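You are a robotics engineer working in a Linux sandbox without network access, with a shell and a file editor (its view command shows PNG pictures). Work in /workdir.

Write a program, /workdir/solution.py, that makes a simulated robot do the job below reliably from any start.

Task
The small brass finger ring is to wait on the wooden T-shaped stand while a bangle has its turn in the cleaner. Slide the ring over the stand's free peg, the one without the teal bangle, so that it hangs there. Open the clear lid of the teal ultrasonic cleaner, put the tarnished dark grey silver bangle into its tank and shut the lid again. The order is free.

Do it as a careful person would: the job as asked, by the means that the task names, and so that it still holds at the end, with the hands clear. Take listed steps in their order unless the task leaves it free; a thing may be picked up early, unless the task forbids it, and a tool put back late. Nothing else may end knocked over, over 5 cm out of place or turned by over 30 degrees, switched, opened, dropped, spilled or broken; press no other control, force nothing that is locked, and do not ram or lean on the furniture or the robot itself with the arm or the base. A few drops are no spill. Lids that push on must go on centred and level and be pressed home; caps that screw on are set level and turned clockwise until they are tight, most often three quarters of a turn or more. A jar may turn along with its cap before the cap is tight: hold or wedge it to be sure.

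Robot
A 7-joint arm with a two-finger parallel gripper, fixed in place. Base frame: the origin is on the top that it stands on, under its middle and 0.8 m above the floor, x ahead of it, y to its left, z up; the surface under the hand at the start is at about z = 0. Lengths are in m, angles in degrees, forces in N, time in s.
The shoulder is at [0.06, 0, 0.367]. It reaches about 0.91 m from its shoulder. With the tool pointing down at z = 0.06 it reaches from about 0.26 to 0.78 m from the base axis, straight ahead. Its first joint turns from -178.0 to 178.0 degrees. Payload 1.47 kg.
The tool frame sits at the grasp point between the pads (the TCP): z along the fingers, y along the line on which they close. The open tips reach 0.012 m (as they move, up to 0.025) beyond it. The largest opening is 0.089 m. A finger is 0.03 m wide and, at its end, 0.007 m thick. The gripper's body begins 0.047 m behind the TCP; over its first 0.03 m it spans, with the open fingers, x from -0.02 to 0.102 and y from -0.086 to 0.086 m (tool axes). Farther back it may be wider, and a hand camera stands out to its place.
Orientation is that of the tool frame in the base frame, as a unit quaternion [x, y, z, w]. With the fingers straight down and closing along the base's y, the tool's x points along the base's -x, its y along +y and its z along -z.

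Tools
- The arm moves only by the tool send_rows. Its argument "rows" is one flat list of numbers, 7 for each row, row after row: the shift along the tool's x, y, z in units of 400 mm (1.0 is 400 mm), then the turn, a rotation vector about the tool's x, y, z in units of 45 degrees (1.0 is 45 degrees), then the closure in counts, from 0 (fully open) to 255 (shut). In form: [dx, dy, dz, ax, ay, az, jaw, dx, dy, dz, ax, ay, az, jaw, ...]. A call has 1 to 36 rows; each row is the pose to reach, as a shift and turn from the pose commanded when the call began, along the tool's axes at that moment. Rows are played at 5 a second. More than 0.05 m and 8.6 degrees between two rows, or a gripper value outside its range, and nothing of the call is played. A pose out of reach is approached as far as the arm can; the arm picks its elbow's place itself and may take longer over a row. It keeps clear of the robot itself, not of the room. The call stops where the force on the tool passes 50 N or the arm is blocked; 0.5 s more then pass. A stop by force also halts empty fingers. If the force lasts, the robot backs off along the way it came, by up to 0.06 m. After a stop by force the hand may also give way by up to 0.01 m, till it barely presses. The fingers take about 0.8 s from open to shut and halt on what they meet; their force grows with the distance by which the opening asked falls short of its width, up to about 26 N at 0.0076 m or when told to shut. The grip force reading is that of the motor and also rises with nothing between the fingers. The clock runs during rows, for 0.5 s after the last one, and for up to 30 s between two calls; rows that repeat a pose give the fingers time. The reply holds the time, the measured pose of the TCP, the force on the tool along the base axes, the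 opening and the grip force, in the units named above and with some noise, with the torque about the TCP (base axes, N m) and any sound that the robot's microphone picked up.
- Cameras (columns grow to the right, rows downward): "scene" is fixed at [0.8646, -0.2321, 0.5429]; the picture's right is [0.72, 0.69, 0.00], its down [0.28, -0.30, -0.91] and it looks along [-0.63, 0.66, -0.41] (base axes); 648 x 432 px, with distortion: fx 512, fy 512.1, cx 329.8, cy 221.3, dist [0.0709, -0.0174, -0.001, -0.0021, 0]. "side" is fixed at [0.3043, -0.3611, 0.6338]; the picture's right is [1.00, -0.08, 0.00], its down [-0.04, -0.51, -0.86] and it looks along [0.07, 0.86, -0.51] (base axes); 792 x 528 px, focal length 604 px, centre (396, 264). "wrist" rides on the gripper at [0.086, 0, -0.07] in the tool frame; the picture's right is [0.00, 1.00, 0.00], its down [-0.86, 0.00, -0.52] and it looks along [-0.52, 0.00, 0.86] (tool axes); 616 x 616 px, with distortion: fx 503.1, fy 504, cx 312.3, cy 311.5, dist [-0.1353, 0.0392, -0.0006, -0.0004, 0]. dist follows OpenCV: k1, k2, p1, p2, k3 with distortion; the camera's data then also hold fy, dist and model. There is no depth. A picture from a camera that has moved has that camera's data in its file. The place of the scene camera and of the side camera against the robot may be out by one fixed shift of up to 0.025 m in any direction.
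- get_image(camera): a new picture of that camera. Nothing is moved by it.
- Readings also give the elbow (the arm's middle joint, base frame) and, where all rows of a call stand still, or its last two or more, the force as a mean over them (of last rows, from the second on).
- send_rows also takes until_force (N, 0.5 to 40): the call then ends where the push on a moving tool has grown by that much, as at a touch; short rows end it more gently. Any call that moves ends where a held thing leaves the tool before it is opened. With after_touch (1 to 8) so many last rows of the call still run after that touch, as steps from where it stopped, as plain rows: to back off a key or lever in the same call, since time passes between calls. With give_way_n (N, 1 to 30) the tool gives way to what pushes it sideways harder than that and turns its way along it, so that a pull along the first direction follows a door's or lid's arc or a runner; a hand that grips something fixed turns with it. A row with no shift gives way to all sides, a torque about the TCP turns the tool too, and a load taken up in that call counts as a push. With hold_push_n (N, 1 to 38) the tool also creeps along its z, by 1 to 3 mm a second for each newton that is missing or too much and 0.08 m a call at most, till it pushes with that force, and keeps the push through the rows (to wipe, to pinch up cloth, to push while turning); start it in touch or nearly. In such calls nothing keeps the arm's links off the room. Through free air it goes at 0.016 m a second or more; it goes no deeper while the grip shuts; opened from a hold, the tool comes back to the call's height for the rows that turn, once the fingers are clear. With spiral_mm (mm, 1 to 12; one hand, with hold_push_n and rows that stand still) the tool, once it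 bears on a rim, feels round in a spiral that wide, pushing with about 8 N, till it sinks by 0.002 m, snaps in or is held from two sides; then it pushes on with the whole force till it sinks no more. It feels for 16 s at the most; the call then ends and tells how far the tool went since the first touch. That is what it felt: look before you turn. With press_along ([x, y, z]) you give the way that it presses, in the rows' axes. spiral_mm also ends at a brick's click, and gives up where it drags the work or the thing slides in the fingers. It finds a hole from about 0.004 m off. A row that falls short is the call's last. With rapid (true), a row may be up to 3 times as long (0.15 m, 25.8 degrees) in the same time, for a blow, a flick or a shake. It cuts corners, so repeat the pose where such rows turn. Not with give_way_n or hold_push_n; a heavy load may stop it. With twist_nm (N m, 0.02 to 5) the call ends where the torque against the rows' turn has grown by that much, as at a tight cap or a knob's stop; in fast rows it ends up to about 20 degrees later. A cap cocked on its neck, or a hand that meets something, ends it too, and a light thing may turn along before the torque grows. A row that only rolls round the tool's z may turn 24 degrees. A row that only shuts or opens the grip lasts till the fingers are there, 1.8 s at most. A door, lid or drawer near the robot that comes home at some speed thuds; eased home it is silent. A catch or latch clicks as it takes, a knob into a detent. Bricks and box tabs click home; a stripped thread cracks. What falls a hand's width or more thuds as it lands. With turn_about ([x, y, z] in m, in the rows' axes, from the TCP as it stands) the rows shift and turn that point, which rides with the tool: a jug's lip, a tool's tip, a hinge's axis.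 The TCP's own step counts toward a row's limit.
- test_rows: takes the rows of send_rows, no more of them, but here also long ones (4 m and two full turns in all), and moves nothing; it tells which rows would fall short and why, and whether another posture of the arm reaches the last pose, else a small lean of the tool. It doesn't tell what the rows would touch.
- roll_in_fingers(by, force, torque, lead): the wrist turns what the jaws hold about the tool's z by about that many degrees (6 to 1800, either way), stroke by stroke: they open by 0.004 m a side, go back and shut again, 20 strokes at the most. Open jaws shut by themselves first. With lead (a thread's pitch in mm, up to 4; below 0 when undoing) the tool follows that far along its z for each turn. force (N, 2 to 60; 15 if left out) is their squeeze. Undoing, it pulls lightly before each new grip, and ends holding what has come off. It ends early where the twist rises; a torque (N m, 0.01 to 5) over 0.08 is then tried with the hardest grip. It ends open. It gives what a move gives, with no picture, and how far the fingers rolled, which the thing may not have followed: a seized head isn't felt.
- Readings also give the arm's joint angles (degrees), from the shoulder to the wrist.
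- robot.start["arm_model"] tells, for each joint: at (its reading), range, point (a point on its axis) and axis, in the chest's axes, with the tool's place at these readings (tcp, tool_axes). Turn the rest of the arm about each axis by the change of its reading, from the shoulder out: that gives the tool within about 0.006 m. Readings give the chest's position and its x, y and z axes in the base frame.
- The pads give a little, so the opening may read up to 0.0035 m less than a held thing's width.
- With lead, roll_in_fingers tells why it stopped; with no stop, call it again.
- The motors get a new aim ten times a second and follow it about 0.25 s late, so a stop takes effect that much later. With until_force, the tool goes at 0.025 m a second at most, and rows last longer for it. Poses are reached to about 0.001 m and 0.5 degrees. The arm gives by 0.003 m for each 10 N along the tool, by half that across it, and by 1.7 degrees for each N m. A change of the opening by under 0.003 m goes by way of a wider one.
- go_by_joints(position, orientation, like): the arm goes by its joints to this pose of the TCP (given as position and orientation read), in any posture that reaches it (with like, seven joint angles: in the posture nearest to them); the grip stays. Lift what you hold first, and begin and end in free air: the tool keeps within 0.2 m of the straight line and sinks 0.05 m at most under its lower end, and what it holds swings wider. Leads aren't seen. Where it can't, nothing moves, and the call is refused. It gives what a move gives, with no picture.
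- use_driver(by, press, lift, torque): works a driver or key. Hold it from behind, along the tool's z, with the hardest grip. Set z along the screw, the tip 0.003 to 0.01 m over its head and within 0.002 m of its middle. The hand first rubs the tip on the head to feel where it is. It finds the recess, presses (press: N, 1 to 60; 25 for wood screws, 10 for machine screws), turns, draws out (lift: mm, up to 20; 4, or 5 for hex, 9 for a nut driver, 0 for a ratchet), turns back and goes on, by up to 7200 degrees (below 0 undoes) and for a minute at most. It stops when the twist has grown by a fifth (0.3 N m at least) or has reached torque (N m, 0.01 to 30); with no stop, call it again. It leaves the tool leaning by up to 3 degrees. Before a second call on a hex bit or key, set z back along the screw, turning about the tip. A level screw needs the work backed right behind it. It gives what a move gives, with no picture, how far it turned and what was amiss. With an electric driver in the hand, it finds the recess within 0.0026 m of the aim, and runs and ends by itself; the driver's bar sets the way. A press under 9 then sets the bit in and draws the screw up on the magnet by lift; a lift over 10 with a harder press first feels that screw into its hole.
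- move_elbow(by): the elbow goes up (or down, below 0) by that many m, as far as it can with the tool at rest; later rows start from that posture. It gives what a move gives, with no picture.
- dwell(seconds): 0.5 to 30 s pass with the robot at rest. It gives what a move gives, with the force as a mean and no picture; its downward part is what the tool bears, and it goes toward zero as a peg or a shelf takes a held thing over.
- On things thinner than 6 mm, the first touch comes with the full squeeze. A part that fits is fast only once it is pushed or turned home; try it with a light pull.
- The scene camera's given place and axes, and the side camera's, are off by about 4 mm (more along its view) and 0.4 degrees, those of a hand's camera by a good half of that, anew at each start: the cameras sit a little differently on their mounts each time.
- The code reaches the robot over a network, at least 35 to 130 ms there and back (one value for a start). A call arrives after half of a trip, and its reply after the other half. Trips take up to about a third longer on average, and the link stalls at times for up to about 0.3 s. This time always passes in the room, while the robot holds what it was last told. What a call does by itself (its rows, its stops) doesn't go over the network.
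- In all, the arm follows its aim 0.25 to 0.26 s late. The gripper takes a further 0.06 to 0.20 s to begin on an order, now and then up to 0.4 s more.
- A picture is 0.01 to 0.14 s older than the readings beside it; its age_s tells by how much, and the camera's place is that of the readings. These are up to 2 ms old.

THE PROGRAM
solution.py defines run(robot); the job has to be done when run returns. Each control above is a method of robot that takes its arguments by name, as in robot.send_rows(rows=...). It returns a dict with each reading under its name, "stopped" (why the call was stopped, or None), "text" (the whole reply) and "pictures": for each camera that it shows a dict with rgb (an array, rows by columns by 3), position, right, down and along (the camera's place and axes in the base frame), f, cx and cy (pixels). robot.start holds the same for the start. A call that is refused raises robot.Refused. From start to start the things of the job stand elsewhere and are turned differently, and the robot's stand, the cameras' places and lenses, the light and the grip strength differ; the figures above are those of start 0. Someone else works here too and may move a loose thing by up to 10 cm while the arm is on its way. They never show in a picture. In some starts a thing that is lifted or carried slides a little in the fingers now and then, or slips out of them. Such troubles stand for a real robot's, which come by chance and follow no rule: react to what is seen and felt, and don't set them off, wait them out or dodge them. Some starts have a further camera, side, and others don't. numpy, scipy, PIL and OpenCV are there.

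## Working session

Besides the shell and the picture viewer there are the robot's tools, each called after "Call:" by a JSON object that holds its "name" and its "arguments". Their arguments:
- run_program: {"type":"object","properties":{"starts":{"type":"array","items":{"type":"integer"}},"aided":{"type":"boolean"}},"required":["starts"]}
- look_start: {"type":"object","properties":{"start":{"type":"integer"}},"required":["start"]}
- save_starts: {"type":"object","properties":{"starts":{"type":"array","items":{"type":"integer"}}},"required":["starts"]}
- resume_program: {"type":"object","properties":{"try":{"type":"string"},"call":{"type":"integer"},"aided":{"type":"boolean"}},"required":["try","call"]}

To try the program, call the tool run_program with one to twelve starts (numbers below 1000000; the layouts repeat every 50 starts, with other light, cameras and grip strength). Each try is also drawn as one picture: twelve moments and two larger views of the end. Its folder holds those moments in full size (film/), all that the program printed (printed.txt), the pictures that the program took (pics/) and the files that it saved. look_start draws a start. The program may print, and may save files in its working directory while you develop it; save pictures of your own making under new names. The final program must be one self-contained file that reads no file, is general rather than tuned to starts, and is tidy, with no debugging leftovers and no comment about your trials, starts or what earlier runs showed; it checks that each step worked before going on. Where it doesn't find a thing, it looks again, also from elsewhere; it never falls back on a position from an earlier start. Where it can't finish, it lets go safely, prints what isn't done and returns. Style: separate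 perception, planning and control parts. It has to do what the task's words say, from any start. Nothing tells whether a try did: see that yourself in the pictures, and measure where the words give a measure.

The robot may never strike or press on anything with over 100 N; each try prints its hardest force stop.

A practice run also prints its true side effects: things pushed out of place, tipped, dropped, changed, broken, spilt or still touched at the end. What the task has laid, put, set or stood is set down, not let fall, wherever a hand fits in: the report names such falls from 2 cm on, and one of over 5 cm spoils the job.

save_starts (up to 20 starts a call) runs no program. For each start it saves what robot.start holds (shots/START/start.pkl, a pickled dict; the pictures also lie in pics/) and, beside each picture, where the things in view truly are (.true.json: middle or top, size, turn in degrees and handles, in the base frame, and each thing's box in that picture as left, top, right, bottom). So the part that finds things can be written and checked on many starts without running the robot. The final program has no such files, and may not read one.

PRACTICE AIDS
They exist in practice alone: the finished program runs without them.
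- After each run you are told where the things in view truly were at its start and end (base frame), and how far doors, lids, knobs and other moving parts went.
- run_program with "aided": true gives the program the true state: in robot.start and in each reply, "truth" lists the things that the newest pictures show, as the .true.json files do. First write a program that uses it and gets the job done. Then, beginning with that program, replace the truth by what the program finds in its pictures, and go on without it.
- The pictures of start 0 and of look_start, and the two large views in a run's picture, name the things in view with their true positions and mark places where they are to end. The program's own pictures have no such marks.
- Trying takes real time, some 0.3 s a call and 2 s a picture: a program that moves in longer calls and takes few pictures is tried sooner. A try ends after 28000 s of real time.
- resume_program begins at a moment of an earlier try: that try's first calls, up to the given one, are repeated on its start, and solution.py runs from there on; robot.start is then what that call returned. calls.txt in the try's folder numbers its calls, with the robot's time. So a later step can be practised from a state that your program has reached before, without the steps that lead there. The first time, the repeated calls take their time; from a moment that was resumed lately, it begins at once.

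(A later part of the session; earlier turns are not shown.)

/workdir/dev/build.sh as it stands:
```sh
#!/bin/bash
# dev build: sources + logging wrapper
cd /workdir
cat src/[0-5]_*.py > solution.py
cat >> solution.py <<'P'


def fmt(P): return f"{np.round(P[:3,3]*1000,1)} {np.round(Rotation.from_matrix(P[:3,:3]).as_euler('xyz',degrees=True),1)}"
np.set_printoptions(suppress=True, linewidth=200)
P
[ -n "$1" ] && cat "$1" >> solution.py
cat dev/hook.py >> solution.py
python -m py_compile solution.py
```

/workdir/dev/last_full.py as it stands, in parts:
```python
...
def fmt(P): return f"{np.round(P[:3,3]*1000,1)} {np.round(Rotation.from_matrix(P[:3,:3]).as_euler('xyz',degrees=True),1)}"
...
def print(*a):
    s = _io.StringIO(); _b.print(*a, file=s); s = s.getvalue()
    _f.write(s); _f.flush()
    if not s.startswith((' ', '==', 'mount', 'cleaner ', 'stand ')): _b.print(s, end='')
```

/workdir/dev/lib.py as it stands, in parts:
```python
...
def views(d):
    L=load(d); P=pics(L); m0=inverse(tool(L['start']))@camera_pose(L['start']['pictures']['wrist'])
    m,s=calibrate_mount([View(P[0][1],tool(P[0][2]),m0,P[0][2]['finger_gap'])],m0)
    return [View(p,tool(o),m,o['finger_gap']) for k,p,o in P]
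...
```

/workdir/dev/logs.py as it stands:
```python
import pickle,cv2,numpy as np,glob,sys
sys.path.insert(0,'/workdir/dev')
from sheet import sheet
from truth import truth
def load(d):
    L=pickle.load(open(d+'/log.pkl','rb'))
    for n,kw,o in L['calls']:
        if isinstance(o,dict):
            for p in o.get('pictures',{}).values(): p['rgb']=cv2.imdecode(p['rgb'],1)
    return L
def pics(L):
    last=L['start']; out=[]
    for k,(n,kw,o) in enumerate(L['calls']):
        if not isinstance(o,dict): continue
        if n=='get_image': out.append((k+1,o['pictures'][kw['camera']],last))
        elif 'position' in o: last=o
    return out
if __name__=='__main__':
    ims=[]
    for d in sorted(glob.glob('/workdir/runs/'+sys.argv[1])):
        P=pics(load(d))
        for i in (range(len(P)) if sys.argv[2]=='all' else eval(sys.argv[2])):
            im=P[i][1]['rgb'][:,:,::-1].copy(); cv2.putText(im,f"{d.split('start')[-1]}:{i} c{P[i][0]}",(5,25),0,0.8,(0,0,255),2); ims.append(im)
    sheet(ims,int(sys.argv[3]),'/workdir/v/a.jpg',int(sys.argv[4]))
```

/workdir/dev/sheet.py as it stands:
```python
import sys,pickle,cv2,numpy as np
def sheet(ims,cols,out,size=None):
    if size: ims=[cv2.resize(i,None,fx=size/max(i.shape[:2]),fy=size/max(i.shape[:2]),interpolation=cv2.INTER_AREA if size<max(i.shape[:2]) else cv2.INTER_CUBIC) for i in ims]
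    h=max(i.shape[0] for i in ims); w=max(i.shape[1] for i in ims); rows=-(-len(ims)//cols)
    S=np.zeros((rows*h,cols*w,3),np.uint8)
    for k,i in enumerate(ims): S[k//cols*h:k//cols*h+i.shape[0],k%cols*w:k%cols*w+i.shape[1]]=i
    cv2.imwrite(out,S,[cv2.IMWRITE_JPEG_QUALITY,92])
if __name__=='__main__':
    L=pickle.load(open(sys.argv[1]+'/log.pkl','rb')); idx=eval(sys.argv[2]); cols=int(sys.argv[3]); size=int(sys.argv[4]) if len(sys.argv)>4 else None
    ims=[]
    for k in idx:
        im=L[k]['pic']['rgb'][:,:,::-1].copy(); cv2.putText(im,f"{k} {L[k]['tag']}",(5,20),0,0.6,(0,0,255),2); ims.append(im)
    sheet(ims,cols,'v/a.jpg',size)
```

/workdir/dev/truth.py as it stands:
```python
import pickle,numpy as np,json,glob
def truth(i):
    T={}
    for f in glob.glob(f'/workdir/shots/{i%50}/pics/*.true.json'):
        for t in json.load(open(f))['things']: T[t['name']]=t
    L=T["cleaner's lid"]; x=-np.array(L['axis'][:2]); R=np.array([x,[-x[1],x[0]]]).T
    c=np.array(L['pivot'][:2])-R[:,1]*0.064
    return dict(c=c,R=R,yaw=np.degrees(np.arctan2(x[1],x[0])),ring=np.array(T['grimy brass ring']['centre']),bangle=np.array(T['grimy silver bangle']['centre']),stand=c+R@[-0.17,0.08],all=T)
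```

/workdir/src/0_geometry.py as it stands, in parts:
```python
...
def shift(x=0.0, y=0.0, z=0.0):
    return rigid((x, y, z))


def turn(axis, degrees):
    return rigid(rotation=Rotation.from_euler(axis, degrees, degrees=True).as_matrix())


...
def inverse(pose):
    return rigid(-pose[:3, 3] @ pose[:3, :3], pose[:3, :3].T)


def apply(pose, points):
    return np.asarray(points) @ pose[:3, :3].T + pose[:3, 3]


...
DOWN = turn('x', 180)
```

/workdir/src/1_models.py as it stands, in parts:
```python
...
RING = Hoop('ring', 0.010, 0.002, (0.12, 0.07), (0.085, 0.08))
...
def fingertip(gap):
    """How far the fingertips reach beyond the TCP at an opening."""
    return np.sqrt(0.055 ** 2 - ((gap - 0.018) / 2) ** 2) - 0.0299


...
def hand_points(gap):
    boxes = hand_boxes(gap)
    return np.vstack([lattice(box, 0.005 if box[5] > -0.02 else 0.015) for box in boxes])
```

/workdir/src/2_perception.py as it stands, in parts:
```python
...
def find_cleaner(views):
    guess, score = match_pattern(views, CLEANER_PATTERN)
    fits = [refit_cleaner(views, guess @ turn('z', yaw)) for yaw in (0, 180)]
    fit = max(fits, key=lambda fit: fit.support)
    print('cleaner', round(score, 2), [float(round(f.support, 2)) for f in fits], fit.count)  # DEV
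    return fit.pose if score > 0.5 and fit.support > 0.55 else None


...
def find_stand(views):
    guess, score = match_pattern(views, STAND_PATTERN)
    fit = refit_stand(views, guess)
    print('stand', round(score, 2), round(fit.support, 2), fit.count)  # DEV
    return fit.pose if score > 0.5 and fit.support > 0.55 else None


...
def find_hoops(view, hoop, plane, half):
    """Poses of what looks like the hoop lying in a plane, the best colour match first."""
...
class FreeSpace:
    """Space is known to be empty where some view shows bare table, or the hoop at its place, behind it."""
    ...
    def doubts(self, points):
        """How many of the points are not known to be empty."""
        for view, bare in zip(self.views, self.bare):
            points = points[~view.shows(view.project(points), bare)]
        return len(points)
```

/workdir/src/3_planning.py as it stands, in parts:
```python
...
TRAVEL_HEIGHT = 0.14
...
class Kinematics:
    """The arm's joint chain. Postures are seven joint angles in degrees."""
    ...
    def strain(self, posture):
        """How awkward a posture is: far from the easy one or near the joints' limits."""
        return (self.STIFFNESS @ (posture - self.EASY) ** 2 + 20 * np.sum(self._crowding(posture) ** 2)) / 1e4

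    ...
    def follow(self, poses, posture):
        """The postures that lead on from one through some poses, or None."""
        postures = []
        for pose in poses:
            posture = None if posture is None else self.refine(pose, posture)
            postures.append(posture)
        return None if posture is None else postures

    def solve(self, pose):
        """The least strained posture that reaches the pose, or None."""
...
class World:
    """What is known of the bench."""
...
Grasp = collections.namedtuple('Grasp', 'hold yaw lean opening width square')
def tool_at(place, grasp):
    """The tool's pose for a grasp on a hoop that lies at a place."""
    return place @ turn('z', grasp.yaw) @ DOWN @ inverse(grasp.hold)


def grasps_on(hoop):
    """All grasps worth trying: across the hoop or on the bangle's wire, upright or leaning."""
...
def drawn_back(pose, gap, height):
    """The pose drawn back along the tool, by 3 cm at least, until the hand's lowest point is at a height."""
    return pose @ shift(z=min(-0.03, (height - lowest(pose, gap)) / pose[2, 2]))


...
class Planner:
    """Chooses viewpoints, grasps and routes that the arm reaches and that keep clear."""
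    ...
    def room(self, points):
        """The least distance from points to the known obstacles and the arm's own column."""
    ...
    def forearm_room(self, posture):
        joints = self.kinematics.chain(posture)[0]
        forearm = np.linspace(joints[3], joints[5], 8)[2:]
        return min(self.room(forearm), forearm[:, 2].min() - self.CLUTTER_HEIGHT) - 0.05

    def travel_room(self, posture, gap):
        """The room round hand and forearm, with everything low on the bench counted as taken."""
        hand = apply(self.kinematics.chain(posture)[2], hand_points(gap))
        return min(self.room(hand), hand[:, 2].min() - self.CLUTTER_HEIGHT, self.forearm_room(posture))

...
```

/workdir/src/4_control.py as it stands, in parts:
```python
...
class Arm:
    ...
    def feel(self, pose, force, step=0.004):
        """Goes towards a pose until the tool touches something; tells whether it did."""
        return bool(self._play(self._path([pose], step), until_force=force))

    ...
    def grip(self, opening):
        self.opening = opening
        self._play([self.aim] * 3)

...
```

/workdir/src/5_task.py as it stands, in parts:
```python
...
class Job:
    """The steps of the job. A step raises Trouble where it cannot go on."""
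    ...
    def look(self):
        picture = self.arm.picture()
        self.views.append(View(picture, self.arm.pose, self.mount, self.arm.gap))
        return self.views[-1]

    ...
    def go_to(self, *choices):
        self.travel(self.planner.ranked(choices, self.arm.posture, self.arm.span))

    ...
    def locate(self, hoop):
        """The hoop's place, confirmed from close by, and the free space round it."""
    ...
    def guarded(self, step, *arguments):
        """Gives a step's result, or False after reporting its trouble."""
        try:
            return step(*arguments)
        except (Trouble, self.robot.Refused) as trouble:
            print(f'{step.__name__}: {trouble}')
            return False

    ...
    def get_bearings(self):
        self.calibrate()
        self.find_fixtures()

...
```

View /workdir/v/a.jpg

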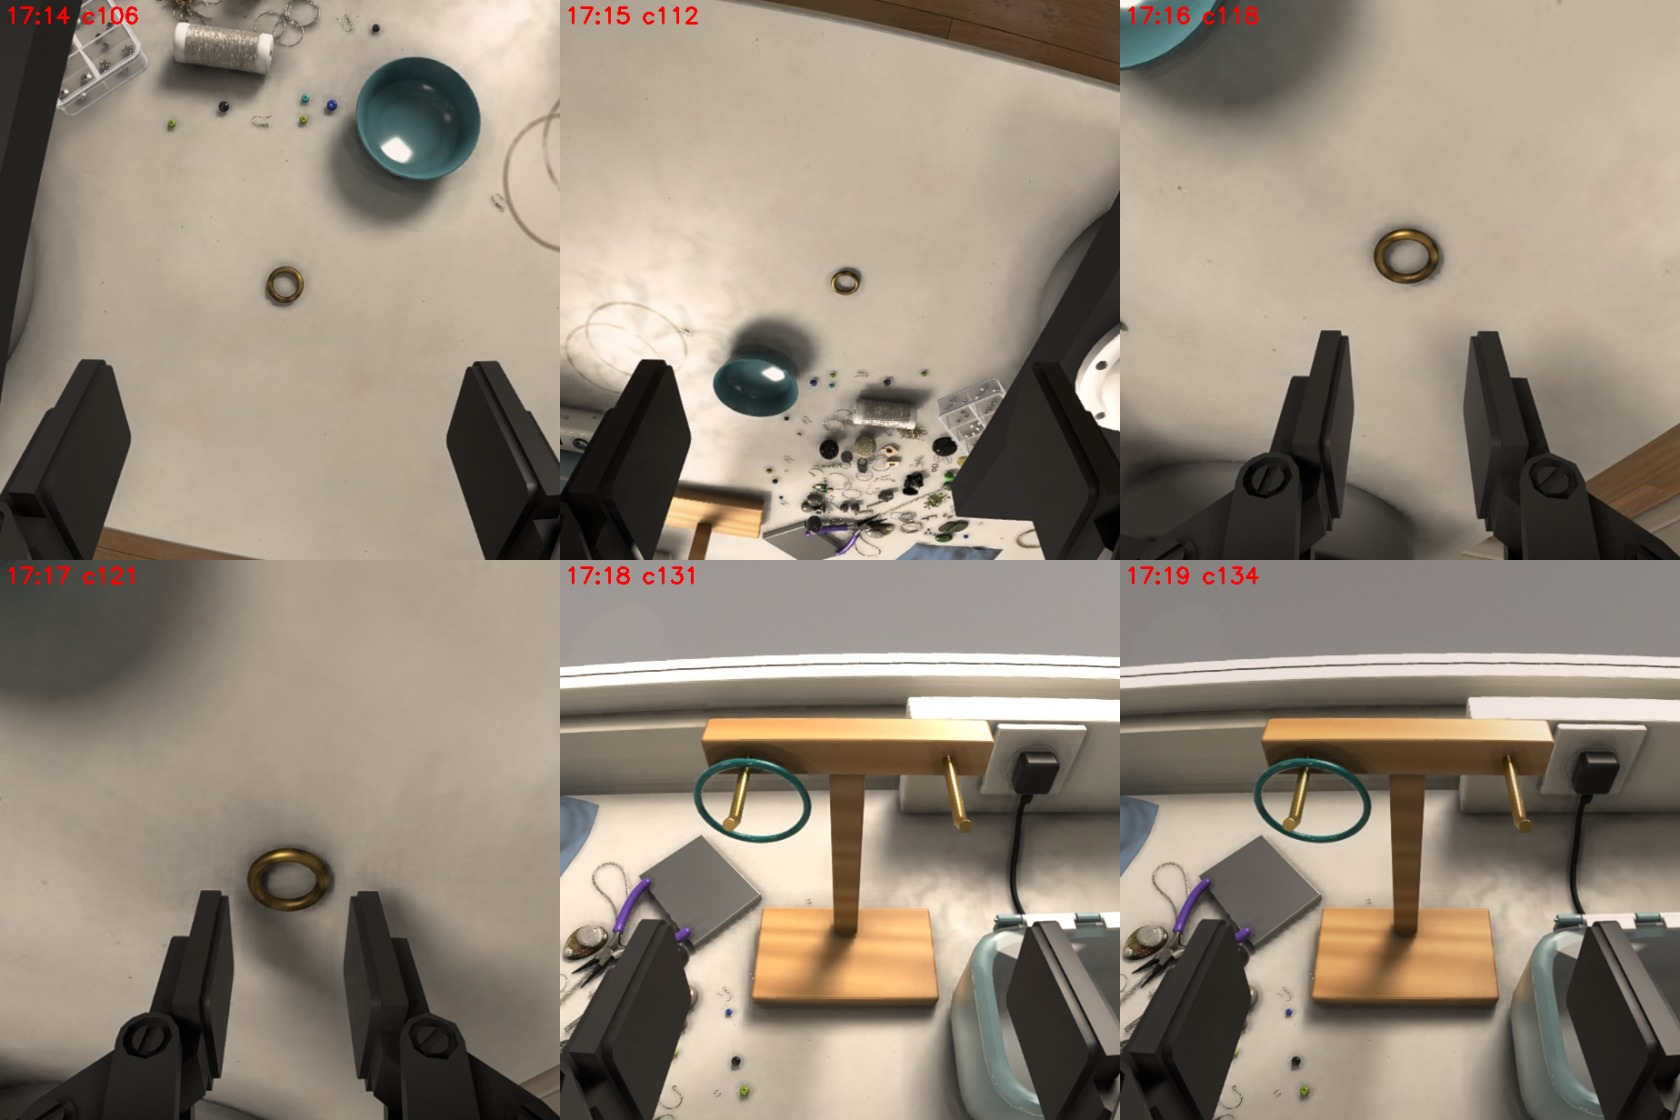

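```bash
cd /workdir && cat > dev/grips.py <<'E'
import sys; sys.path.insert(0,'/workdir/dev')
import pickle,glob,numpy as np
from scipy.spatial.transform import Rotation as R
for pat in sys.argv[1:]:
  for d in sorted(glob.glob('/workdir/runs/'+pat)):
    L=pickle.load(open(d+'/log.pkl','rb')); C=[(k+1,n,o) for k,(n,kw,o) in enumerate(L['calls']) if isinstance(o,dict) and n!='get_image']
    for i,(k,n,o) in enumerate(C):
        if i and o['grip_force']>3 and C[i-1][2]['grip_force']<3 and o['position'][2]<0.05:
            z=R.from_quat(o['orientation']).as_matrix()[:,2]; j=i
            while j<len(C)-1 and C[j][2]['grip_force']>3: j+=1
            e=C[j][2]; lost=bool(e.get('stopped') and 'left' in e['stopped'])
            t=[c[2] for c in C[i-3:i] if c[2].get('stopped')]; t=t[-1] if t else C[i-1][2]
            print(d.split('/')[-1],k,'w %.4f F %.1f'%(o['finger_gap'],o['grip_force']),'tilt %2.0f'%np.degrees(np.arccos(-z[2])),'touch z %.1f f %.1f'%(1000*t['position'][2],t['wrist_force'][2]),'grip z %.1f f %.1f'%(1000*o['position'][2],o['wrist_force'][2]),
              ('LOST at z %.3f'%e['position'][2]) if lost else '')
E
python dev/grips.py "013*" "016*" "017*"
```

```text
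013_start1 54 w 0.0680 F 22.4 tilt nan touch z 16.1 f 0.2 grip z 19.6 f 3.0 LOST at z 0.155
013_start1 83 w 0.0673 F 28.2 tilt  0 touch z 15.8 f 0.1 grip z 19.7 f 2.9 
013_start1 138 w 0.0242 F 23.6 tilt  0 touch z 25.1 f 0.7 grip z 25.3 f 1.1 LOST at z 0.163
013_start1 168 w 0.0242 F 23.6 tilt  0 touch z 24.7 f 0.0 grip z 25.1 f 1.2 
013_start2 54 w 0.0680 F 23.1 tilt  0 touch z 15.9 f 1.3 grip z 19.5 f 2.0 
013_start2 113 w 0.0236 F 23.3 tilt 15 touch z 27.7 f -0.3 grip z 28.1 f 1.7 
013_start2 143 w 0.0237 F 23.9 tilt  0 touch z 24.9 f -0.2 grip z 25.2 f 2.0 LOST at z 0.174
013_start2 171 w 0.0238 F 23.4 tilt  0 touch z 24.9 f -0.3 grip z 25.2 f 1.1 LOST at z 0.177
013_start2 234 w 0.0243 F 24.4 tilt  0 touch z 24.8 f 0.1 grip z 25.3 f 1.4 
013_start3 54 w 0.0667 F 21.5 tilt  0 touch z 15.8 f 1.1 grip z 19.9 f 4.3 
013_start3 110 w 0.0241 F 23.7 tilt  0 touch z 25.0 f 0.5 grip z 25.4 f 1.3 
013_start4 56 w 0.0675 F 21.6 tilt nan touch z 15.7 f 0.8 grip z 19.8 f 3.9 LOST at z 0.154
013_start4 87 w 0.0670 F 26.0 tilt  0 touch z 15.8 f 0.6 grip z 19.5 f 3.1 
013_start4 144 w 0.0241 F 22.1 tilt nan touch z 24.7 f 0.7 grip z 25.1 f 2.1 LOST at z 0.268
013_start5 58 w 0.0664 F 27.3 tilt  0 touch z 15.9 f 1.1 grip z 19.6 f 3.6 
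013_start5 115 w 0.0236 F 27.6 tilt  0 touch z 24.8 f 0.2 grip z 25.3 f 0.1 LOST at z 0.271
013_start6 54 w 0.0038 F 20.9 tilt 22 touch z 29.2 f 0.6 grip z 29.0 f 0.0 
013_start6 81 w 0.0680 F 19.8 tilt  0 touch z 15.8 f 1.3 grip z 19.5 f 3.0 
013_start6 139 w 0.0240 F 21.1 tilt  0 touch z 24.8 f 0.9 grip z 25.3 f -0.2 
013_start7 63 w 0.0671 F 27.2 tilt  0 touch z 15.6 f 0.2 grip z 19.7 f 6.3 LOST at z 0.107
013_start7 98 w 0.0678 F 22.3 tilt  0 touch z 15.7 f 0.4 grip z 19.6 f 3.5 LOST at z 0.246
013_start7 315 w 0.0236 F 24.2 tilt  0 touch z 24.7 f 0.0 grip z 25.1 f 0.9 
013_start8 54 w 0.0679 F 21.7 tilt  0 touch z 15.6 f 0.5 grip z 19.6 f 2.3 
013_start8 109 w 0.0239 F 21.7 tilt  0 touch z 24.8 f 0.7 grip z 25.2 f 1.5 
016_start2 54 w 0.0676 F 9.8 tilt nan touch z 15.7 f 0.8 grip z 19.5 f 4.1 
016_start2 123 w 0.0234 F 11.0 tilt  8 touch z 26.5 f -0.3 grip z 26.9 f 3.3 
016_start2 153 w 0.0241 F 10.3 tilt  0 touch z 24.9 f 0.2 grip z 25.2 f -0.1 LOST at z 0.060
016_start2 187 w 0.0234 F 10.4 tilt  0 touch z 24.9 f 0.3 grip z 25.3 f 1.1 
016_start4 56 w 0.0677 F 8.6 tilt  0 touch z 15.8 f 0.6 grip z 19.5 f 3.4 LOST at z 0.160
016_start4 87 w 0.0679 F 9.3 tilt  0 touch z 15.8 f 0.6 grip z 19.6 f 3.2 LOST at z 0.148
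016_start4 119 w 0.0680 F 9.8 tilt nan touch z 15.9 f 1.7 grip z 19.2 f 2.5 
016_start4 189 w 0.0241 F 10.4 tilt  0 touch z 24.8 f 0.4 grip z 25.3 f 2.8 
016_start5 58 w 0.0667 F 6.9 tilt  0 touch z 16.0 f 0.0 grip z 19.7 f 3.3 
016_start5 131 w 0.0238 F 9.7 tilt  0 touch z 24.5 f 0.8 grip z 24.9 f 2.3 LOST at z 0.061
016_start5 164 w 0.0239 F 9.6 tilt  0 touch z 24.7 f 0.8 grip z 25.1 f 1.9 
016_start7 70 w 0.0680 F 11.3 tilt  0 touch z 15.5 f 0.5 grip z 19.6 f 4.0 LOST at z 0.158
016_start7 105 w 0.0672 F 10.5 tilt  0 touch z 15.7 f 0.2 grip z 19.5 f 3.0 
016_start7 175 w 0.0240 F 11.0 tilt  0 touch z 24.7 f -0.1 grip z 25.4 f 1.3 
017_start11 53 w 0.0681 F 12.4 tilt  0 touch z 15.6 f 1.0 grip z 19.4 f 1.6 
017_start11 122 w 0.0240 F 12.8 tilt nan touch z 24.9 f 0.6 grip z 25.1 f 1.9 
017_start12 58 w 0.0675 F 9.6 tilt nan touch z 15.7 f 0.7 grip z 19.5 f 3.8 
017_start12 129 w 0.0240 F 11.1 tilt  0 touch z 24.9 f 0.7 grip z 25.3 f 0.5 
017_start17 56 w 0.0676 F 10.7 tilt  0 touch z 15.9 f 0.2 grip z 19.4 f 3.1 
017_start17 123 w 0.0237 F 10.6 tilt  8 touch z 26.5 f 0.1 grip z 26.9 f 6.2 LOST at z 0.039
017_start17 155 w 0.0235 F 10.1 tilt  8 touch z 26.6 f 0.8 grip z 27.6 f 2.5 LOST at z 0.038
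017_start17 187 w 0.0236 F 10.9 tilt  8 touch z 26.6 f 1.1 grip z 27.2 f 2.7 LOST at z 0.037
017_start17 219 w 0.0235 F 10.2 tilt  8 touch z 26.5 f 0.0 grip z 28.0 f 3.3 LOST at z 0.036
017_start17 251 w 0.0239 F 11.0 tilt  8 touch z 26.6 f 1.1 grip z 27.0 f 2.8 
017_start17 280 w 0.0234 F 10.3 tilt  0 touch z 25.0 f 0.2 grip z 25.4 f -0.1 
017_start20 58 w 0.0677 F 15.3 tilt  0 touch z 16.0 f 1.0 grip z 19.6 f 2.9 
017_start20 129 w 0.0236 F 13.2 tilt  8 touch z 26.9 f 1.2 grip z 27.2 f 3.1 
017_start20 163 w 0.0234 F 13.8 tilt  0 touch z 24.9 f -0.3 grip z 25.2 f 0.0 LOST at z 0.236
017_start21 56 w 0.0676 F 9.5 tilt  0 touch z 15.7 f 0.4 grip z 19.5 f 4.9 
017_start21 120 w 0.0240 F 10.5 tilt  0 touch z 24.8 f 0.4 grip z 25.2 f 1.0 
017_start23 54 w 0.0682 F 8.4 tilt  0 touch z 15.6 f 1.3 grip z 19.5 f 3.4 
017_start23 123 w 0.0235 F 9.0 tilt nan touch z 24.8 f 0.3 grip z 25.2 f 2.0 
017_start6 56 w 0.0042 F 21.1 tilt 22 touch z 29.1 f 0.5 grip z 29.0 f -0.1 
017_start6 84 w 0.0040 F 21.3 tilt 22 touch z 29.2 f 1.1 grip z 29.0 f -0.6 
017_start6 109 w 0.0681 F 9.3 tilt nan touch z 15.8 f 0.8 grip z 19.5 f 3.0 
017_start6 179 w 0.0239 F 9.8 tilt  0 touch z 24.7 f 0.1 grip z 25.2 f 2.2 
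017_start9 61 w 0.0681 F 10.2 tilt  0 touch z 15.9 f 0.7 grip z 19.4 f 1.6 
017_start9 128 w 0.0238 F 10.1 tilt  0 touch z 25.0 f 1.1 grip z 25.3 f 0.8 /workdir/dev/grips.py:13: RuntimeWarning: invalid value encountered in arccos
  print(d.split('/')[-1],k,'w %.4f F %.1f'%(o['finger_gap'],o['grip_force']),'tilt %2.0f'%np.degrees(np.arccos(-z[2])),'touch z %.1f f %.1f'%(1000*t['position'][2],t['wrist_force'][2]),'grip z %.1f f %.1f'%(1000*o['position'][2],o['wrist_force'][2]),
```

```bash
cd /workdir && ls runs/017_start20 runs/017_start20/film && python - <<'E'
import sys; sys.path.insert(0,'dev')
from lib import *
L=load('runs/017_start17'); m=L['start']['arm_model']; print(m['range'])
K=Kinematics(L['start'])
for r in (0.25,0.26,0.27,0.28,0.29,0.30):
    p=shift(r,0.04,0.025)@turn('z',30)@DOWN
    s=K.solve(p); print(r, None if s is None else (s.round(), round(K.strain(s),2)))
E
python dev/logs.py "017_start20" "range(23,29)" 3 560
```

```text
runs/017_start20:
calls.txt
dev.txt
film
film.png
log.pkl
pics
printed.txt
solution.py

runs/017_start20/film:
00_0s.png
01_30s.png
02_57s.png
03_87s.png
04_111s.png
05_140s.png
06_180s.png
07_229s.png
08_293s.png
09_383s.png
10_474s.png
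11_570s.png
[[-175.0, 175.0], [-116.0, 118.0], [-175.0, 175.0], [-3.0, 181.0], [-175.0, 175.0], [-95.0, 178.0], [-175.0, 175.0]]
0.25 (array([ -22.,   23.,   13.,  161., -121.,    6.,   81.]), np.float64(0.57))
0.26 (array([ -21.,   23.,   12.,  160., -118.,    5.,   77.]), np.float64(0.53))
0.27 (array([ -20.,   23.,   11.,  159., -113.,    5.,   73.]), np.float64(0.49))
0.28 (array([ -19.,   23.,   10.,  158., -108.,    4.,   68.]), np.float64(0.45))
0.29 (array([ -19.,   24.,    9.,  158., -103.,    4.,   63.]), np.float64(0.42))
0.3 (array([-18.,  24.,   8., 157., -98.,   3.,  58.]), np.float64(0.38))
```

View /workdir/v/a.jpg

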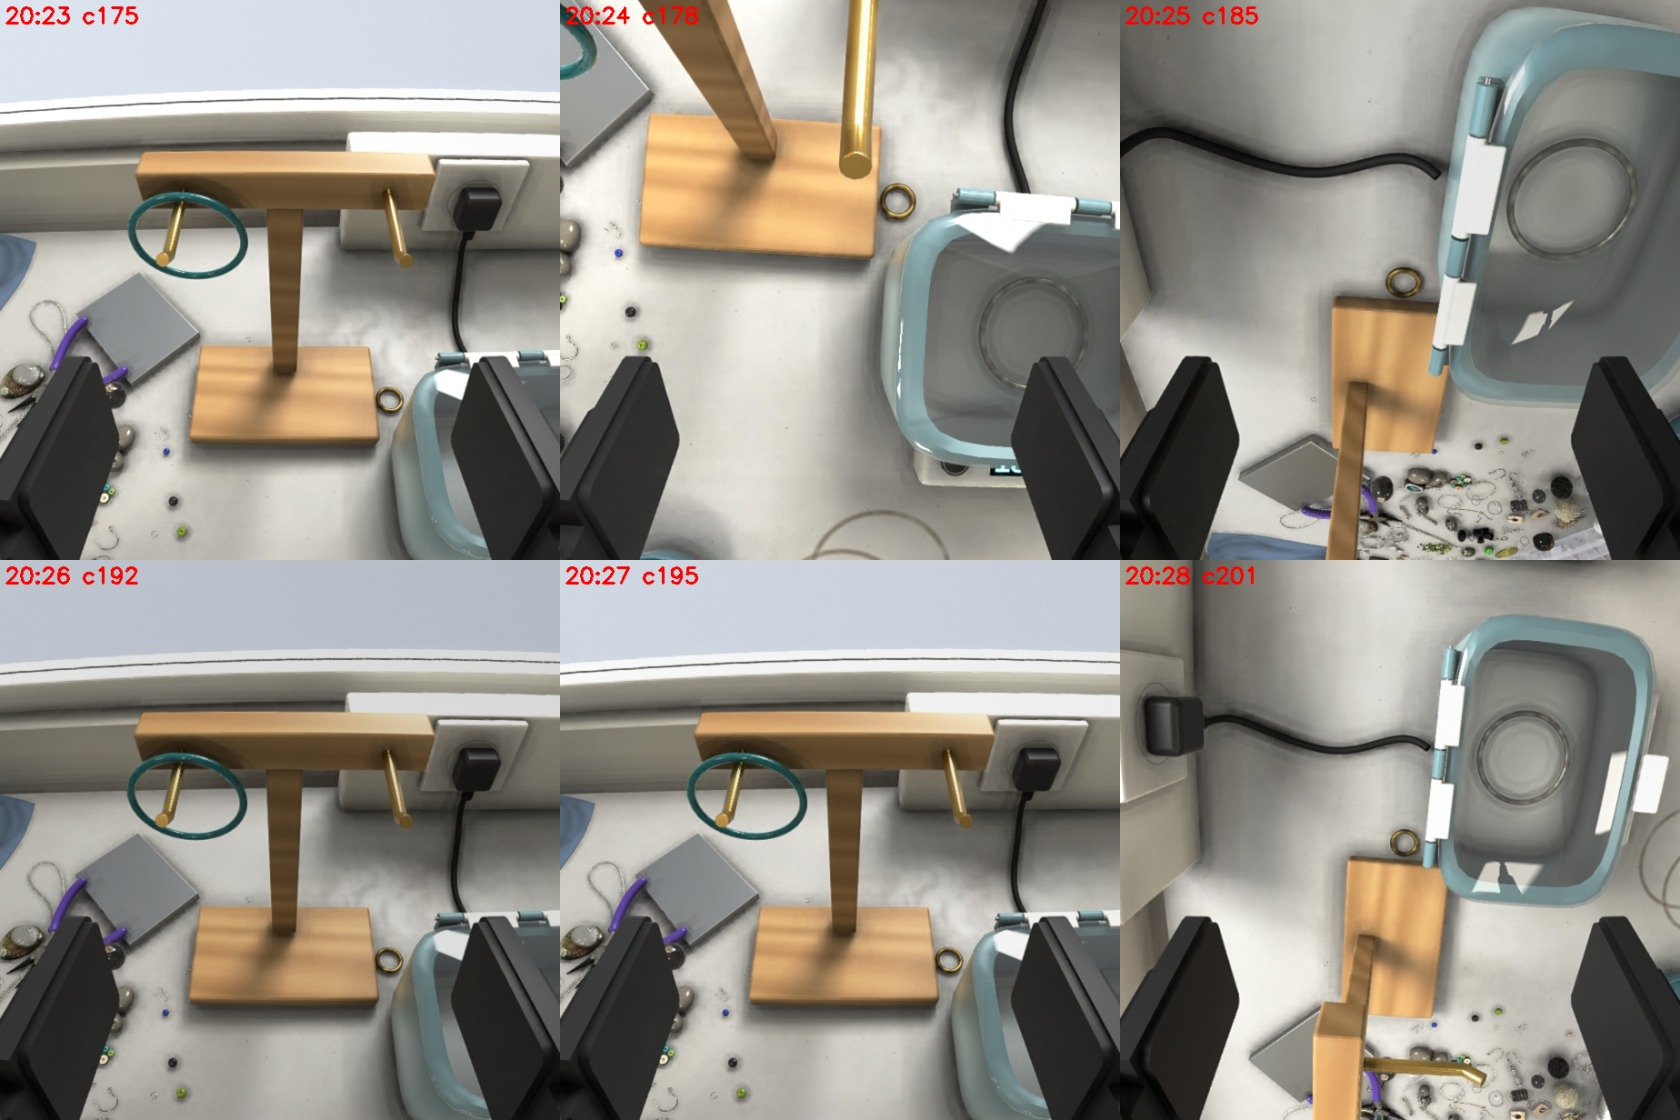

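```bash
cd /workdir/dev && cat > t11.py <<'E'
from lib import *
d='/workdir/runs/017_start17'; V=views(d); L=load(d)
W=World(); W.cleaner=find_cleaner(V[1:3]); W.stand=find_stand(V[1:3]); K=Kinematics(L['start'])
P=Planner(K,W,inverse(V[0].tool)@V[0].pose)
place=shift(0.278,0.042,0.002); space=FreeSpace(V[14:16],RING,place)
for g in grasps_on(RING):
    if g.lean==0 and g.yaw%30==0:
        pose=tool_at(place,g); hand=apply(pose,hand_points(g.opening)); s=K.solve(pose)
        f=K.follow([pose,drawn_back(pose,g.opening,TRAVEL_HEIGHT)],s)
        print(g.yaw,space.doubts(hand[hand[:,2]<0.1]),round(P.room(hand),3),None if s is None else s.round(), f and f[1].round(), f and (round(P.forearm_room(f[0]),3),round(P.travel_room(f[1],g.opening),3), [round(K.strain(x),2) for x in f]))
E
python t11.py
```

```text
cleaner 0.84 [0.84, 0.64] 353
stand 0.95 0.9 369
0 6 0.098 [ 11.  21.   0. 173.   0. -14.  11.] [ 11. -34.   0. 177.   0.  37.  11.] (np.float64(0.023), np.float64(-0.012), [np.float64(0.81), np.float64(0.23)])
30 0 0.078 [ 11.  21.  -0. 173.  -0. -14. -19.] [ 11. -34.  -0. 177.  -0.  37. -19.] (np.float64(0.024), np.float64(-0.011), [np.float64(0.81), np.float64(0.23)])
60 16 0.078 [ 11.  21.  -1. 173.  -1. -14. -48.] [ 11. -34.  -1. 177.  -1.  37. -49.] (np.float64(0.024), np.float64(-0.011), [np.float64(0.82), np.float64(0.24)])
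90 7 0.09 [ 12.  21.  -1. 173.  -2. -14. -78.] [ 12. -34.  -1. 177.  -1.  37. -79.] (np.float64(0.024), np.float64(-0.011), [np.float64(0.84), np.float64(0.26)])
120 11 0.083 [ -19.   23.   10.  158. -109.    4.  -20.] [  12.  -34.   -1.  177.   -1.   37. -108.] (np.float64(0.075), np.float64(-0.011), [np.float64(0.44), np.float64(0.29)])
150 8 0.051 [ -18.   23.   10.  158. -109.    4.  -50.] [  12.  -34.   -2.  177.   -2.   37. -138.] (np.float64(0.075), np.float64(-0.011), [np.float64(0.45), np.float64(0.33)])
180 6 0.046 [ -18.   23.    9.  158. -109.    4.  -80.] [  33.  -37.  -32.  176.  -29.   41. -150.] (np.float64(0.075), np.float64(-0.006), [np.float64(0.47), np.float64(0.6)])
210 0 0.05 [ 40.  23.  -9. 158. 109.   4.  72.] [ -4. -36.  21. 177.  20.  39. 148.] (np.float64(0.056), np.float64(-0.014), [np.float64(0.46), np.float64(0.45)])
240 0 0.081 [ 40.  23. -10. 158. 109.   4.  42.] [ 10. -34.   2. 177.   2.  37. 130.] (np.float64(0.055), np.float64(-0.012), [np.float64(0.45), np.float64(0.32)])
270 0 0.09 [ 40.  23. -10. 158. 109.   4.  12.] [ 10. -34.   1. 177.   1.  37. 100.] (np.float64(0.055), np.float64(-0.012), [np.float64(0.44), np.float64(0.28)])
300 6 0.078 [ 41.  23. -10. 158. 109.   4. -18.] [ 10. -34.   1. 177.   1.  37.  70.] (np.float64(0.055), np.float64(-0.012), [np.float64(0.44), np.float64(0.26)])
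330 7 0.078 [ 10.  21.   1. 173.   1. -14.  40.] [ 10. -34.   1. 177.   0.  37.  41.] (np.float64(0.023), np.float64(-0.012), [np.float64(0.82), np.float64(0.24)])
```

```bash
cd /workdir && cat > dev/x_lean.py <<'E'


def run(robot):
    job = Job(robot); arm = job.arm
    job.get_bearings()
    place, space = job.locate(RING)
    p = shift(0.31, 0.04, 0.2) @ turn('z', 30) @ DOWN
    job.go_to((p, 0))
    for x, z in ((0.275, 0.165), (0.265, 0.165), (0.255, 0.165), (0.27, 0.075), (0.26, 0.075), (0.25, 0.075), (0.27, 0.045), (0.26, 0.045), (0.25, 0.045), (0.31, 0.2)):
        r = job.guarded(arm.move, shift(x, 0.04, z) @ turn('z', 30) @ DOWN)
        print('reach', x, z, fmt(arm.pose), arm.posture)
    for lean, inset in [(-8, 1), (-8, 2.5), (-8, 4.3), (-8, 7), (8, 1), (8, 2.5), (8, 4.3), (8, 7), (22, 0.5), (22, 1.5), (22, 3), (-22, 0.5), (-22, 1.5), (-22, 3),
                        (40, -0.5), (40, 0.5), (40, 1.5), (-40, -0.5), (-40, 0.5), (-40, 1.5)]:
        s = np.sign(lean)
        hold = shift(-0.015 * s, 0, fingertip(0.024) - 0.00025) @ turn('y', -lean) @ shift(inset / 1000 * s, 0, -0.002)
        grasp = Grasp(hold, 90, lean, 0.0325, 0.024, False)
        n = len(robot.calls)
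        ok = job.guarded(job.grasp, RING, place, grasp)
        rows = [o for _, _, o in robot.calls[n:] if isinstance(o, dict) and 'finger_gap' in o]
        k = [i for i, o in enumerate(rows) if o['grip_force'] > 3]
        if k: print('lean', lean, inset, 'held' if ok is not False else 'LOST', 'touch %.1f grip %.1f' % (1000 * rows[k[0] - 1]['position'][2], 1000 * rows[k[0]]['position'][2]), 'plan %.1f' % (1000 * tool_at(place, grasp)[2, 3]), rows[k[0]]['wrist_force'][2], rows[k[0]]['finger_gap'], rows[k[0]]['grip_force'], rows[-1]['finger_gap'])
        job.guarded(job.check_hold)
        if job.held:
            arm.feel(tool_at(place, grasp) @ shift(z=0.005), 3)
            job.held = None
        arm.grip(0.04)
        job.guarded(arm.move, tool_at(place, grasp) @ shift(z=-0.06))
        seen = find_hoops(job.look(), RING, place, 0.1)
        if seen: place = seen[0]
        arm.trail.clear()
E
dev/build.sh dev/x_lean.py
```

```text
(no output)
```

Call:
{"name": "run_program", "arguments": {"starts": [23]}}

```text
start 23: the program ran to its end; ended at 528 s after 338 calls; force stops 0; side effects: none; picture: runs/018_start23/film.png
truly, at the start (base frame, m): grimy brass ring middle [0.548, 0.115, 0.002], turned -68.0 degrees; right peg of the stand top [0.497, 0.43, 0.215], turned 0.0 degrees; cleaner's lid middle [0.61, 0.358, 0.095], turned to -0.0 degrees (shut 0.0, open 100.0); grimy silver bangle middle [0.754, 0.082, 0.002], turned 129.0 degrees; cleaner's tank top [0.61, 0.36, 0.035], turned 0.0 degrees; enamelled bangle middle [0.393, 0.444, 0.191], turned 0.0 degrees; display stand middle [0.443, 0.44, 0.114], turned 0.0 degrees; spiral bead earring middle [0.249, 0.392, 0.006], turned 0.0 degrees; amber resin bead middle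 [0.294, 0.436, 0.012], turned 0.0 degrees; spiral bead middle [0.261, 0.394, 0.006], turned -3.0 degrees; pliers handle middle [0.266, 0.447, 0.01], turned to -0.0 degrees (shut 0.0, open 26.0); engraved barrel bead middle [0.214, 0.356, 0.006], turned -65.0 degrees; abalone shell middle [0.204, 0.457, 0.008], turned 0.0 degrees; brooch needle middle [0.22, 0.383, 0.002], turned to -0.0 degrees (shut 0.0, open 120.0); threaded crystal bead middle [0.246, 0.359, 0.003], turned to 0.0 degrees (shut -149.0, open 171.0); ground-open cowrie shell middle [0.291, 0.404, 0.005], turned -96.0 degrees
truly, at the end (base frame, m): grimy brass ring middle [0.536, 0.119, 0.002], turned -71.0 degrees; right peg of the stand top [0.497, 0.43, 0.215], turned 0.0 degrees; cleaner's lid middle [0.61, 0.358, 0.095], turned to -0.0 degrees (shut 0.0, open 100.0); grimy silver bangle middle [0.754, 0.082, 0.002], turned 129.0 degrees; cleaner's tank top [0.61, 0.36, 0.035], turned 0.0 degrees; ear wire middle [0.461, 0.125, 0.001], turned 64.0 degrees; cleaner's time key middle [0.57, 0.28, 0.035], slid to -0.0 (shut 0.0, open 0.002); findings dish middle [0.39, 0.16, 0.014], turned 0.0 degrees; cleaner's start key middle [0.65, 0.28, 0.035], slid to -0.0 (shut 0.0, open 0.002); ultrasonic cleaner middle [0.61, 0.341, 0.046], turned 0.0 degrees; resin bezel pendant middle [0.76, 0.163, 0.002], turned 0.0 degrees; beaded ball middle [0.304, 0.26, 0.011], turned 32.0 degrees; resin bezel pendant middle [0.805, 0.163, 0.002], turned 0.0 degrees; silver thread spool middle [0.259, 0.187, 0.012], turned -178.0 degrees; frosted round bead middle [0.281, 0.276, 0.007], turned 0.0 degrees; crochet bead middle [0.266, 0.244, 0.013], turned 8.0 degrees
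truly, parts that move: cleaner's lid turns from 0 (shut) to 100 (open) degrees: -0 at the start, -0 to -0 on the way, -0 at the end; pliers handle turns from 0 (shut) to 26 (open) degrees: -0 at the start, -0 to -0 on the way, -0 at the end; brooch needle turns from 0 (shut) to 120 (open) degrees: -0 at the start, -0 to -0 on the way, -0 at the end; threaded crystal bead turns from -149 (shut) to 171 (open) degrees: 0 at the start, 0 to 0 on the way, 0 at the end; threaded glass bead turns from -152 (shut) to 168 (open) degrees: -0 at the start, -0 to -0 on the way, -0 at the end; earring hook turns from -100 (shut) to 100 (open) degrees: -0 at the start, -0 to -0 on the way, -0 at the end; cleaner's time key slides from 0 (shut) to 2 (open) mm: -0 at the start, -0 to -0 on the way, -0 at the end; cleaner's start key slides from 0 (shut) to 2 (open) mm: -0 at the start, -0 to -0 on the way, -0 at the end
.2]
move: the arm fell short of its aim
reach 0.25 0.045 [255.6  40.7 123.8] [180.   -0.1  30. ] [ 35.9 -30.5 -41.8 180.9 -42.8  29.7   7.1]
move: the arm fell short of its aim
reach 0.31 0.2 [316.8  40.9 279.6] [180.   -0.1  30. ] [ 43.2 -48.2 -31.5 158.7 -25.1  66.9   1.4]
lean -8 1 held touch 26.6 grip 27.1 plan 26.6 1.2 0.0239 9.9 0.0239
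lean -8 2.5 held touch 26.6 grip 27.1 plan 26.6 0.4 0.024 8.0 0.024
grasp: stopped in row 3: the held thing left the tool; the commanded pose is now the measured one
lean -8 4.3 LOST touch 26.9 grip 27.3 plan 26.6 1.7 0.0237 8.0 0.0206
check_hold: the ring slipped out of the fingers
grasp: stopped in row 3: the held thing left the tool; the commanded pose is now the measured one
lean -8 7 LOST touch 26.8 grip 27.4 plan 26.6 2.0 0.0235 6.7 0.0203
check_hold: the ring slipped out of the fingers
lean 8 1 held touch 26.4 grip 26.8 plan 26.6 1.3 0.0239 8.3 0.0239
lean 8 2.5 held touch 26.7 grip 27.1 plan 26.6 3.1 0.0241 10.2 0.0241
grasp: stopped in row 3: the held thing left the tool; the commanded pose is now the measured one
lean 8 4.3 LOST touch 26.7 grip 28.4 plan 26.6 3.3 0.0223 4.7 0.0203
check_hold: the ring slipped out of the fingers
grasp: stopped in row 3: the held thing left the tool; the commanded pose is now the measured one
lean 8 7 LOST touch 26.6 grip 27.9 plan 26.6 2.6 0.0232 6.8 0.0205
check_hold: the ring slipped out of the fingers
lean 22 0.5 held touch 28.7 grip 29.1 plan 28.6 1.8 0.0238 7.9 0.0238
lean 22 1.5 held touch 28.7 grip 29.0 plan 28.6 1.2 0.0237 7.7 0.0237
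grasp: stopped in row 3: the held thing left the tool; the commanded pose is now the measured one
lean 22 3 LOST touch 28.5 grip 29.2 plan 28.6 2.1 0.0239 8.0 0.0203
check_hold: the ring slipped out of the fingers
lean -22 0.5 held touch 28.7 grip 29.0 plan 28.5 1.6 0.0237 7.9 0.0237
lean -22 1.5 held touch 28.5 grip 28.9 plan 28.5 0.9 0.0237 7.8 0.0237
grasp: stopped in row 3: the held thing left the tool; the commanded pose is now the measured one
lean -22 3 LOST touch 28.7 grip 29.1 plan 28.5 1.7 0.0231 7.6 0.0201
check_hold: the ring slipped out of the fingers
lean 40 -0.5 held touch 28.9 grip 29.1 plan 28.6 0.7 0.0236 8.7 0.0236
lean 40 0.5 held touch 28.6 grip 28.9 plan 28.6 0.2 0.0237 8.0 0.0237
lean 40 1.5 held touch 28.8 grip 29.1 plan 28.6 0.9 0.0235 7.7 0.0235
grasp: there is no clear way to where the hand has to go
grasp: there is no clear way to where the hand has to go
grasp: there is no clear way to where the hand has to go
```

```bash
cd /workdir && grep "reach\|move:" runs/018_start23/dev.txt; python - <<'E'
import sys; sys.path.insert(0,'dev')
from logs import *
L=load('runs/018_start23')
for n,kw,o in L['calls'][25:45]:
    if isinstance(o,dict) and n=='send_rows': print(o['position'],o['joint angles'],o['text'].split('\n')[-1][:200])
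print(L['start']['chest position'])
E
```

```text
reach 0.275 0.165 [274.7  40.7 164.7] [180.   -0.1  30. ] [ 10.5 -35.6   0.3 178.1   0.3  37.4 -19.4]
reach 0.265 0.165 [265.2  41.  163.8] [180.   -0.1  30. ] [ 10.9 -38.8   0.5 179.9   0.5  38.8 -19.1]
reach 0.255 0.165 [255.   40.2 164.8] [180.   -0.1  30. ] [  0.  -44.1  19.3 181.1  19.7  43.  -30.5]
move: the arm fell short of its aim
reach 0.27 0.075 [256.7  40.6 154.3] [180.   -0.1  30. ] [ -2.6 -40.5  24.1 181.1  24.7  39.4 -33.3]
move: the arm fell short of its aim
reach 0.26 0.075 [256.6  40.6 154.4] [180.   -0.1  30. ] [ -2.5 -40.6  24.1 181.2  24.7  39.4 -33.3]
move: the arm fell short of its aim
reach 0.25 0.075 [256.7  40.6 154.5] [180.   -0.1  30. ] [ -2.5 -40.6  24.1 181.2  24.7  39.4 -33.3]
move: the arm fell short of its aim
reach 0.27 0.045 [277.1  41.2 124.6] [180.   -0.1  30. ] [ -6.1 -22.1  25.9 178.2  24.1  23.7 -34.2]
move: the arm fell short of its aim
reach 0.26 0.045 [266.9  40.8 124.7] [180.   -0.1  30. ] [ -4.1 -25.   25.4 180.1  25.5  24.8 -34.2]
move: the arm fell short of its aim
reach 0.25 0.045 [255.6  40.7 123.8] [180.   -0.1  30. ] [ 35.9 -30.5 -41.8 180.9 -42.8  29.7   7.1]
move: the arm fell short of its aim
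reach 0.31 0.2 [316.8  40.9 279.6] [180.   -0.1  30. ] [ 43.2 -48.2 -31.5 158.7 -25.1  66.9   1.4]
[0.2567, 0.0406, 0.1545] [-2.5, -40.6, 24.1, 181.2, 24.7, 39.4, -33.3] chest axes: [[1.0, 0.0, 0.0], [0.0, 1.0, 0.0], [0.0, 0.0, 1.0]]
[0.2771, 0.0412, 0.1246] [-6.1, -22.1, 25.9, 178.2, 24.1, 23.7, -34.2] chest axes: [[1.0, 0.0, 0.0], [0.0, 1.0, 0.0], [0.0, 0.0, 1.0]]
[0.2669, 0.0408, 0.1247] [-4.1, -25.0, 25.4, 180.1, 25.5, 24.8, -34.2] chest axes: [[1.0, 0.0, 0.0], [0.0, 1.0, 0.0], [0.0, 0.0, 1.0]]
[0.2556, 0.0407, 0.1238] [35.9, -30.5, -41.8, 180.9, -42.8, 29.7, 7.1] chest axes: [[1.0, 0.0, 0.0], [0.0, 1.0, 0.0], [0.0, 0.0, 1.0]]
[0.3168, 0.0409, 0.2796] [43.2, -48.2, -31.5, 158.7, -25.1, 66.9, 1.4] chest axes: [[1.0, 0.0, 0.0], [0.0, 1.0, 0.0], [0.0, 0.0, 1.0]]
[0.5483, 0.1239, 0.1665] [16.1, 21.0, 0.7, 117.7, -11.3, 44.2, -65.0] chest axes: [[1.0, 0.0, 0.0], [0.0, 1.0, 0.0], [0.0, 0.0, 1.0]]
[0.5479, 0.1113, 0.0758] [15.4, 32.3, -0.7, 118.7, -14.0, 31.9, -63.2] chest axes: [[1.0, 0.0, 0.0], [0.0, 1.0, 0.0], [0.0, 0.0, 1.0]]
[0.5475, 0.1056, 0.0365] [15.3, 37.9, -1.4, 117.8, -15.1, 27.1, -62.4] chest axes: [[1.0, 0.0, 0.0], [0.0, 1.0, 0.0], [0.0, 0.0, 1.0]]
[0.5472, 0.1042, 0.0266] [15.2, 39.4, -1.6, 117.4, -15.3, 26.0, -62.2] stopped in row 7: the force on the tool changed by as much as was asked; the commanded pose now lies on the row's line, as far along as the tool got
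[0.5474, 0.1043, 0.0271] [15.2, 39.3, -1.6, 117.4, -15.3, 26.0, -62.2] chest axes: [[1.0, 0.0, 0.0], [0.0, 1.0, 0.0], [0.0, 0.0, 1.0]]
[0.5481, 0.1104, 0.0617] [15.1, 34.3, -0.6, 118.3, -14.7, 30.3, -62.6] chest axes: [[1.0, 0.0, 0.0], [0.0, 1.0, 0.0], [0.0, 0.0, 1.0]]
[0.548, 0.1052, 0.0273] [15.0, 39.4, -1.3, 117.2, -15.7, 26.2, -61.9] stopped in row 11: the force on the tool changed by as much as was asked; the commanded pose now lies on the row's line, as far along as the tool got
[0.5491, 0.1054, 0.027] [15.0, 39.5, -1.3, 116.9, -15.7, 26.4, -61.9] chest axes: [[1.0, 0.0, 0.0], [0.0, 1.0, 0.0], [0.0, 0.0, 1.0]]
[0.5477, 0.1142, 0.0847] [15.4, 31.1, -0.1, 118.7, -14.9, 33.2, -61.7] chest axes: [[1.0, 0.0, 0.0], [0.0, 1.0, 0.0], [0.0, 0.0, 1.0]]
[0.0, 0.0001, 0.3671]
```

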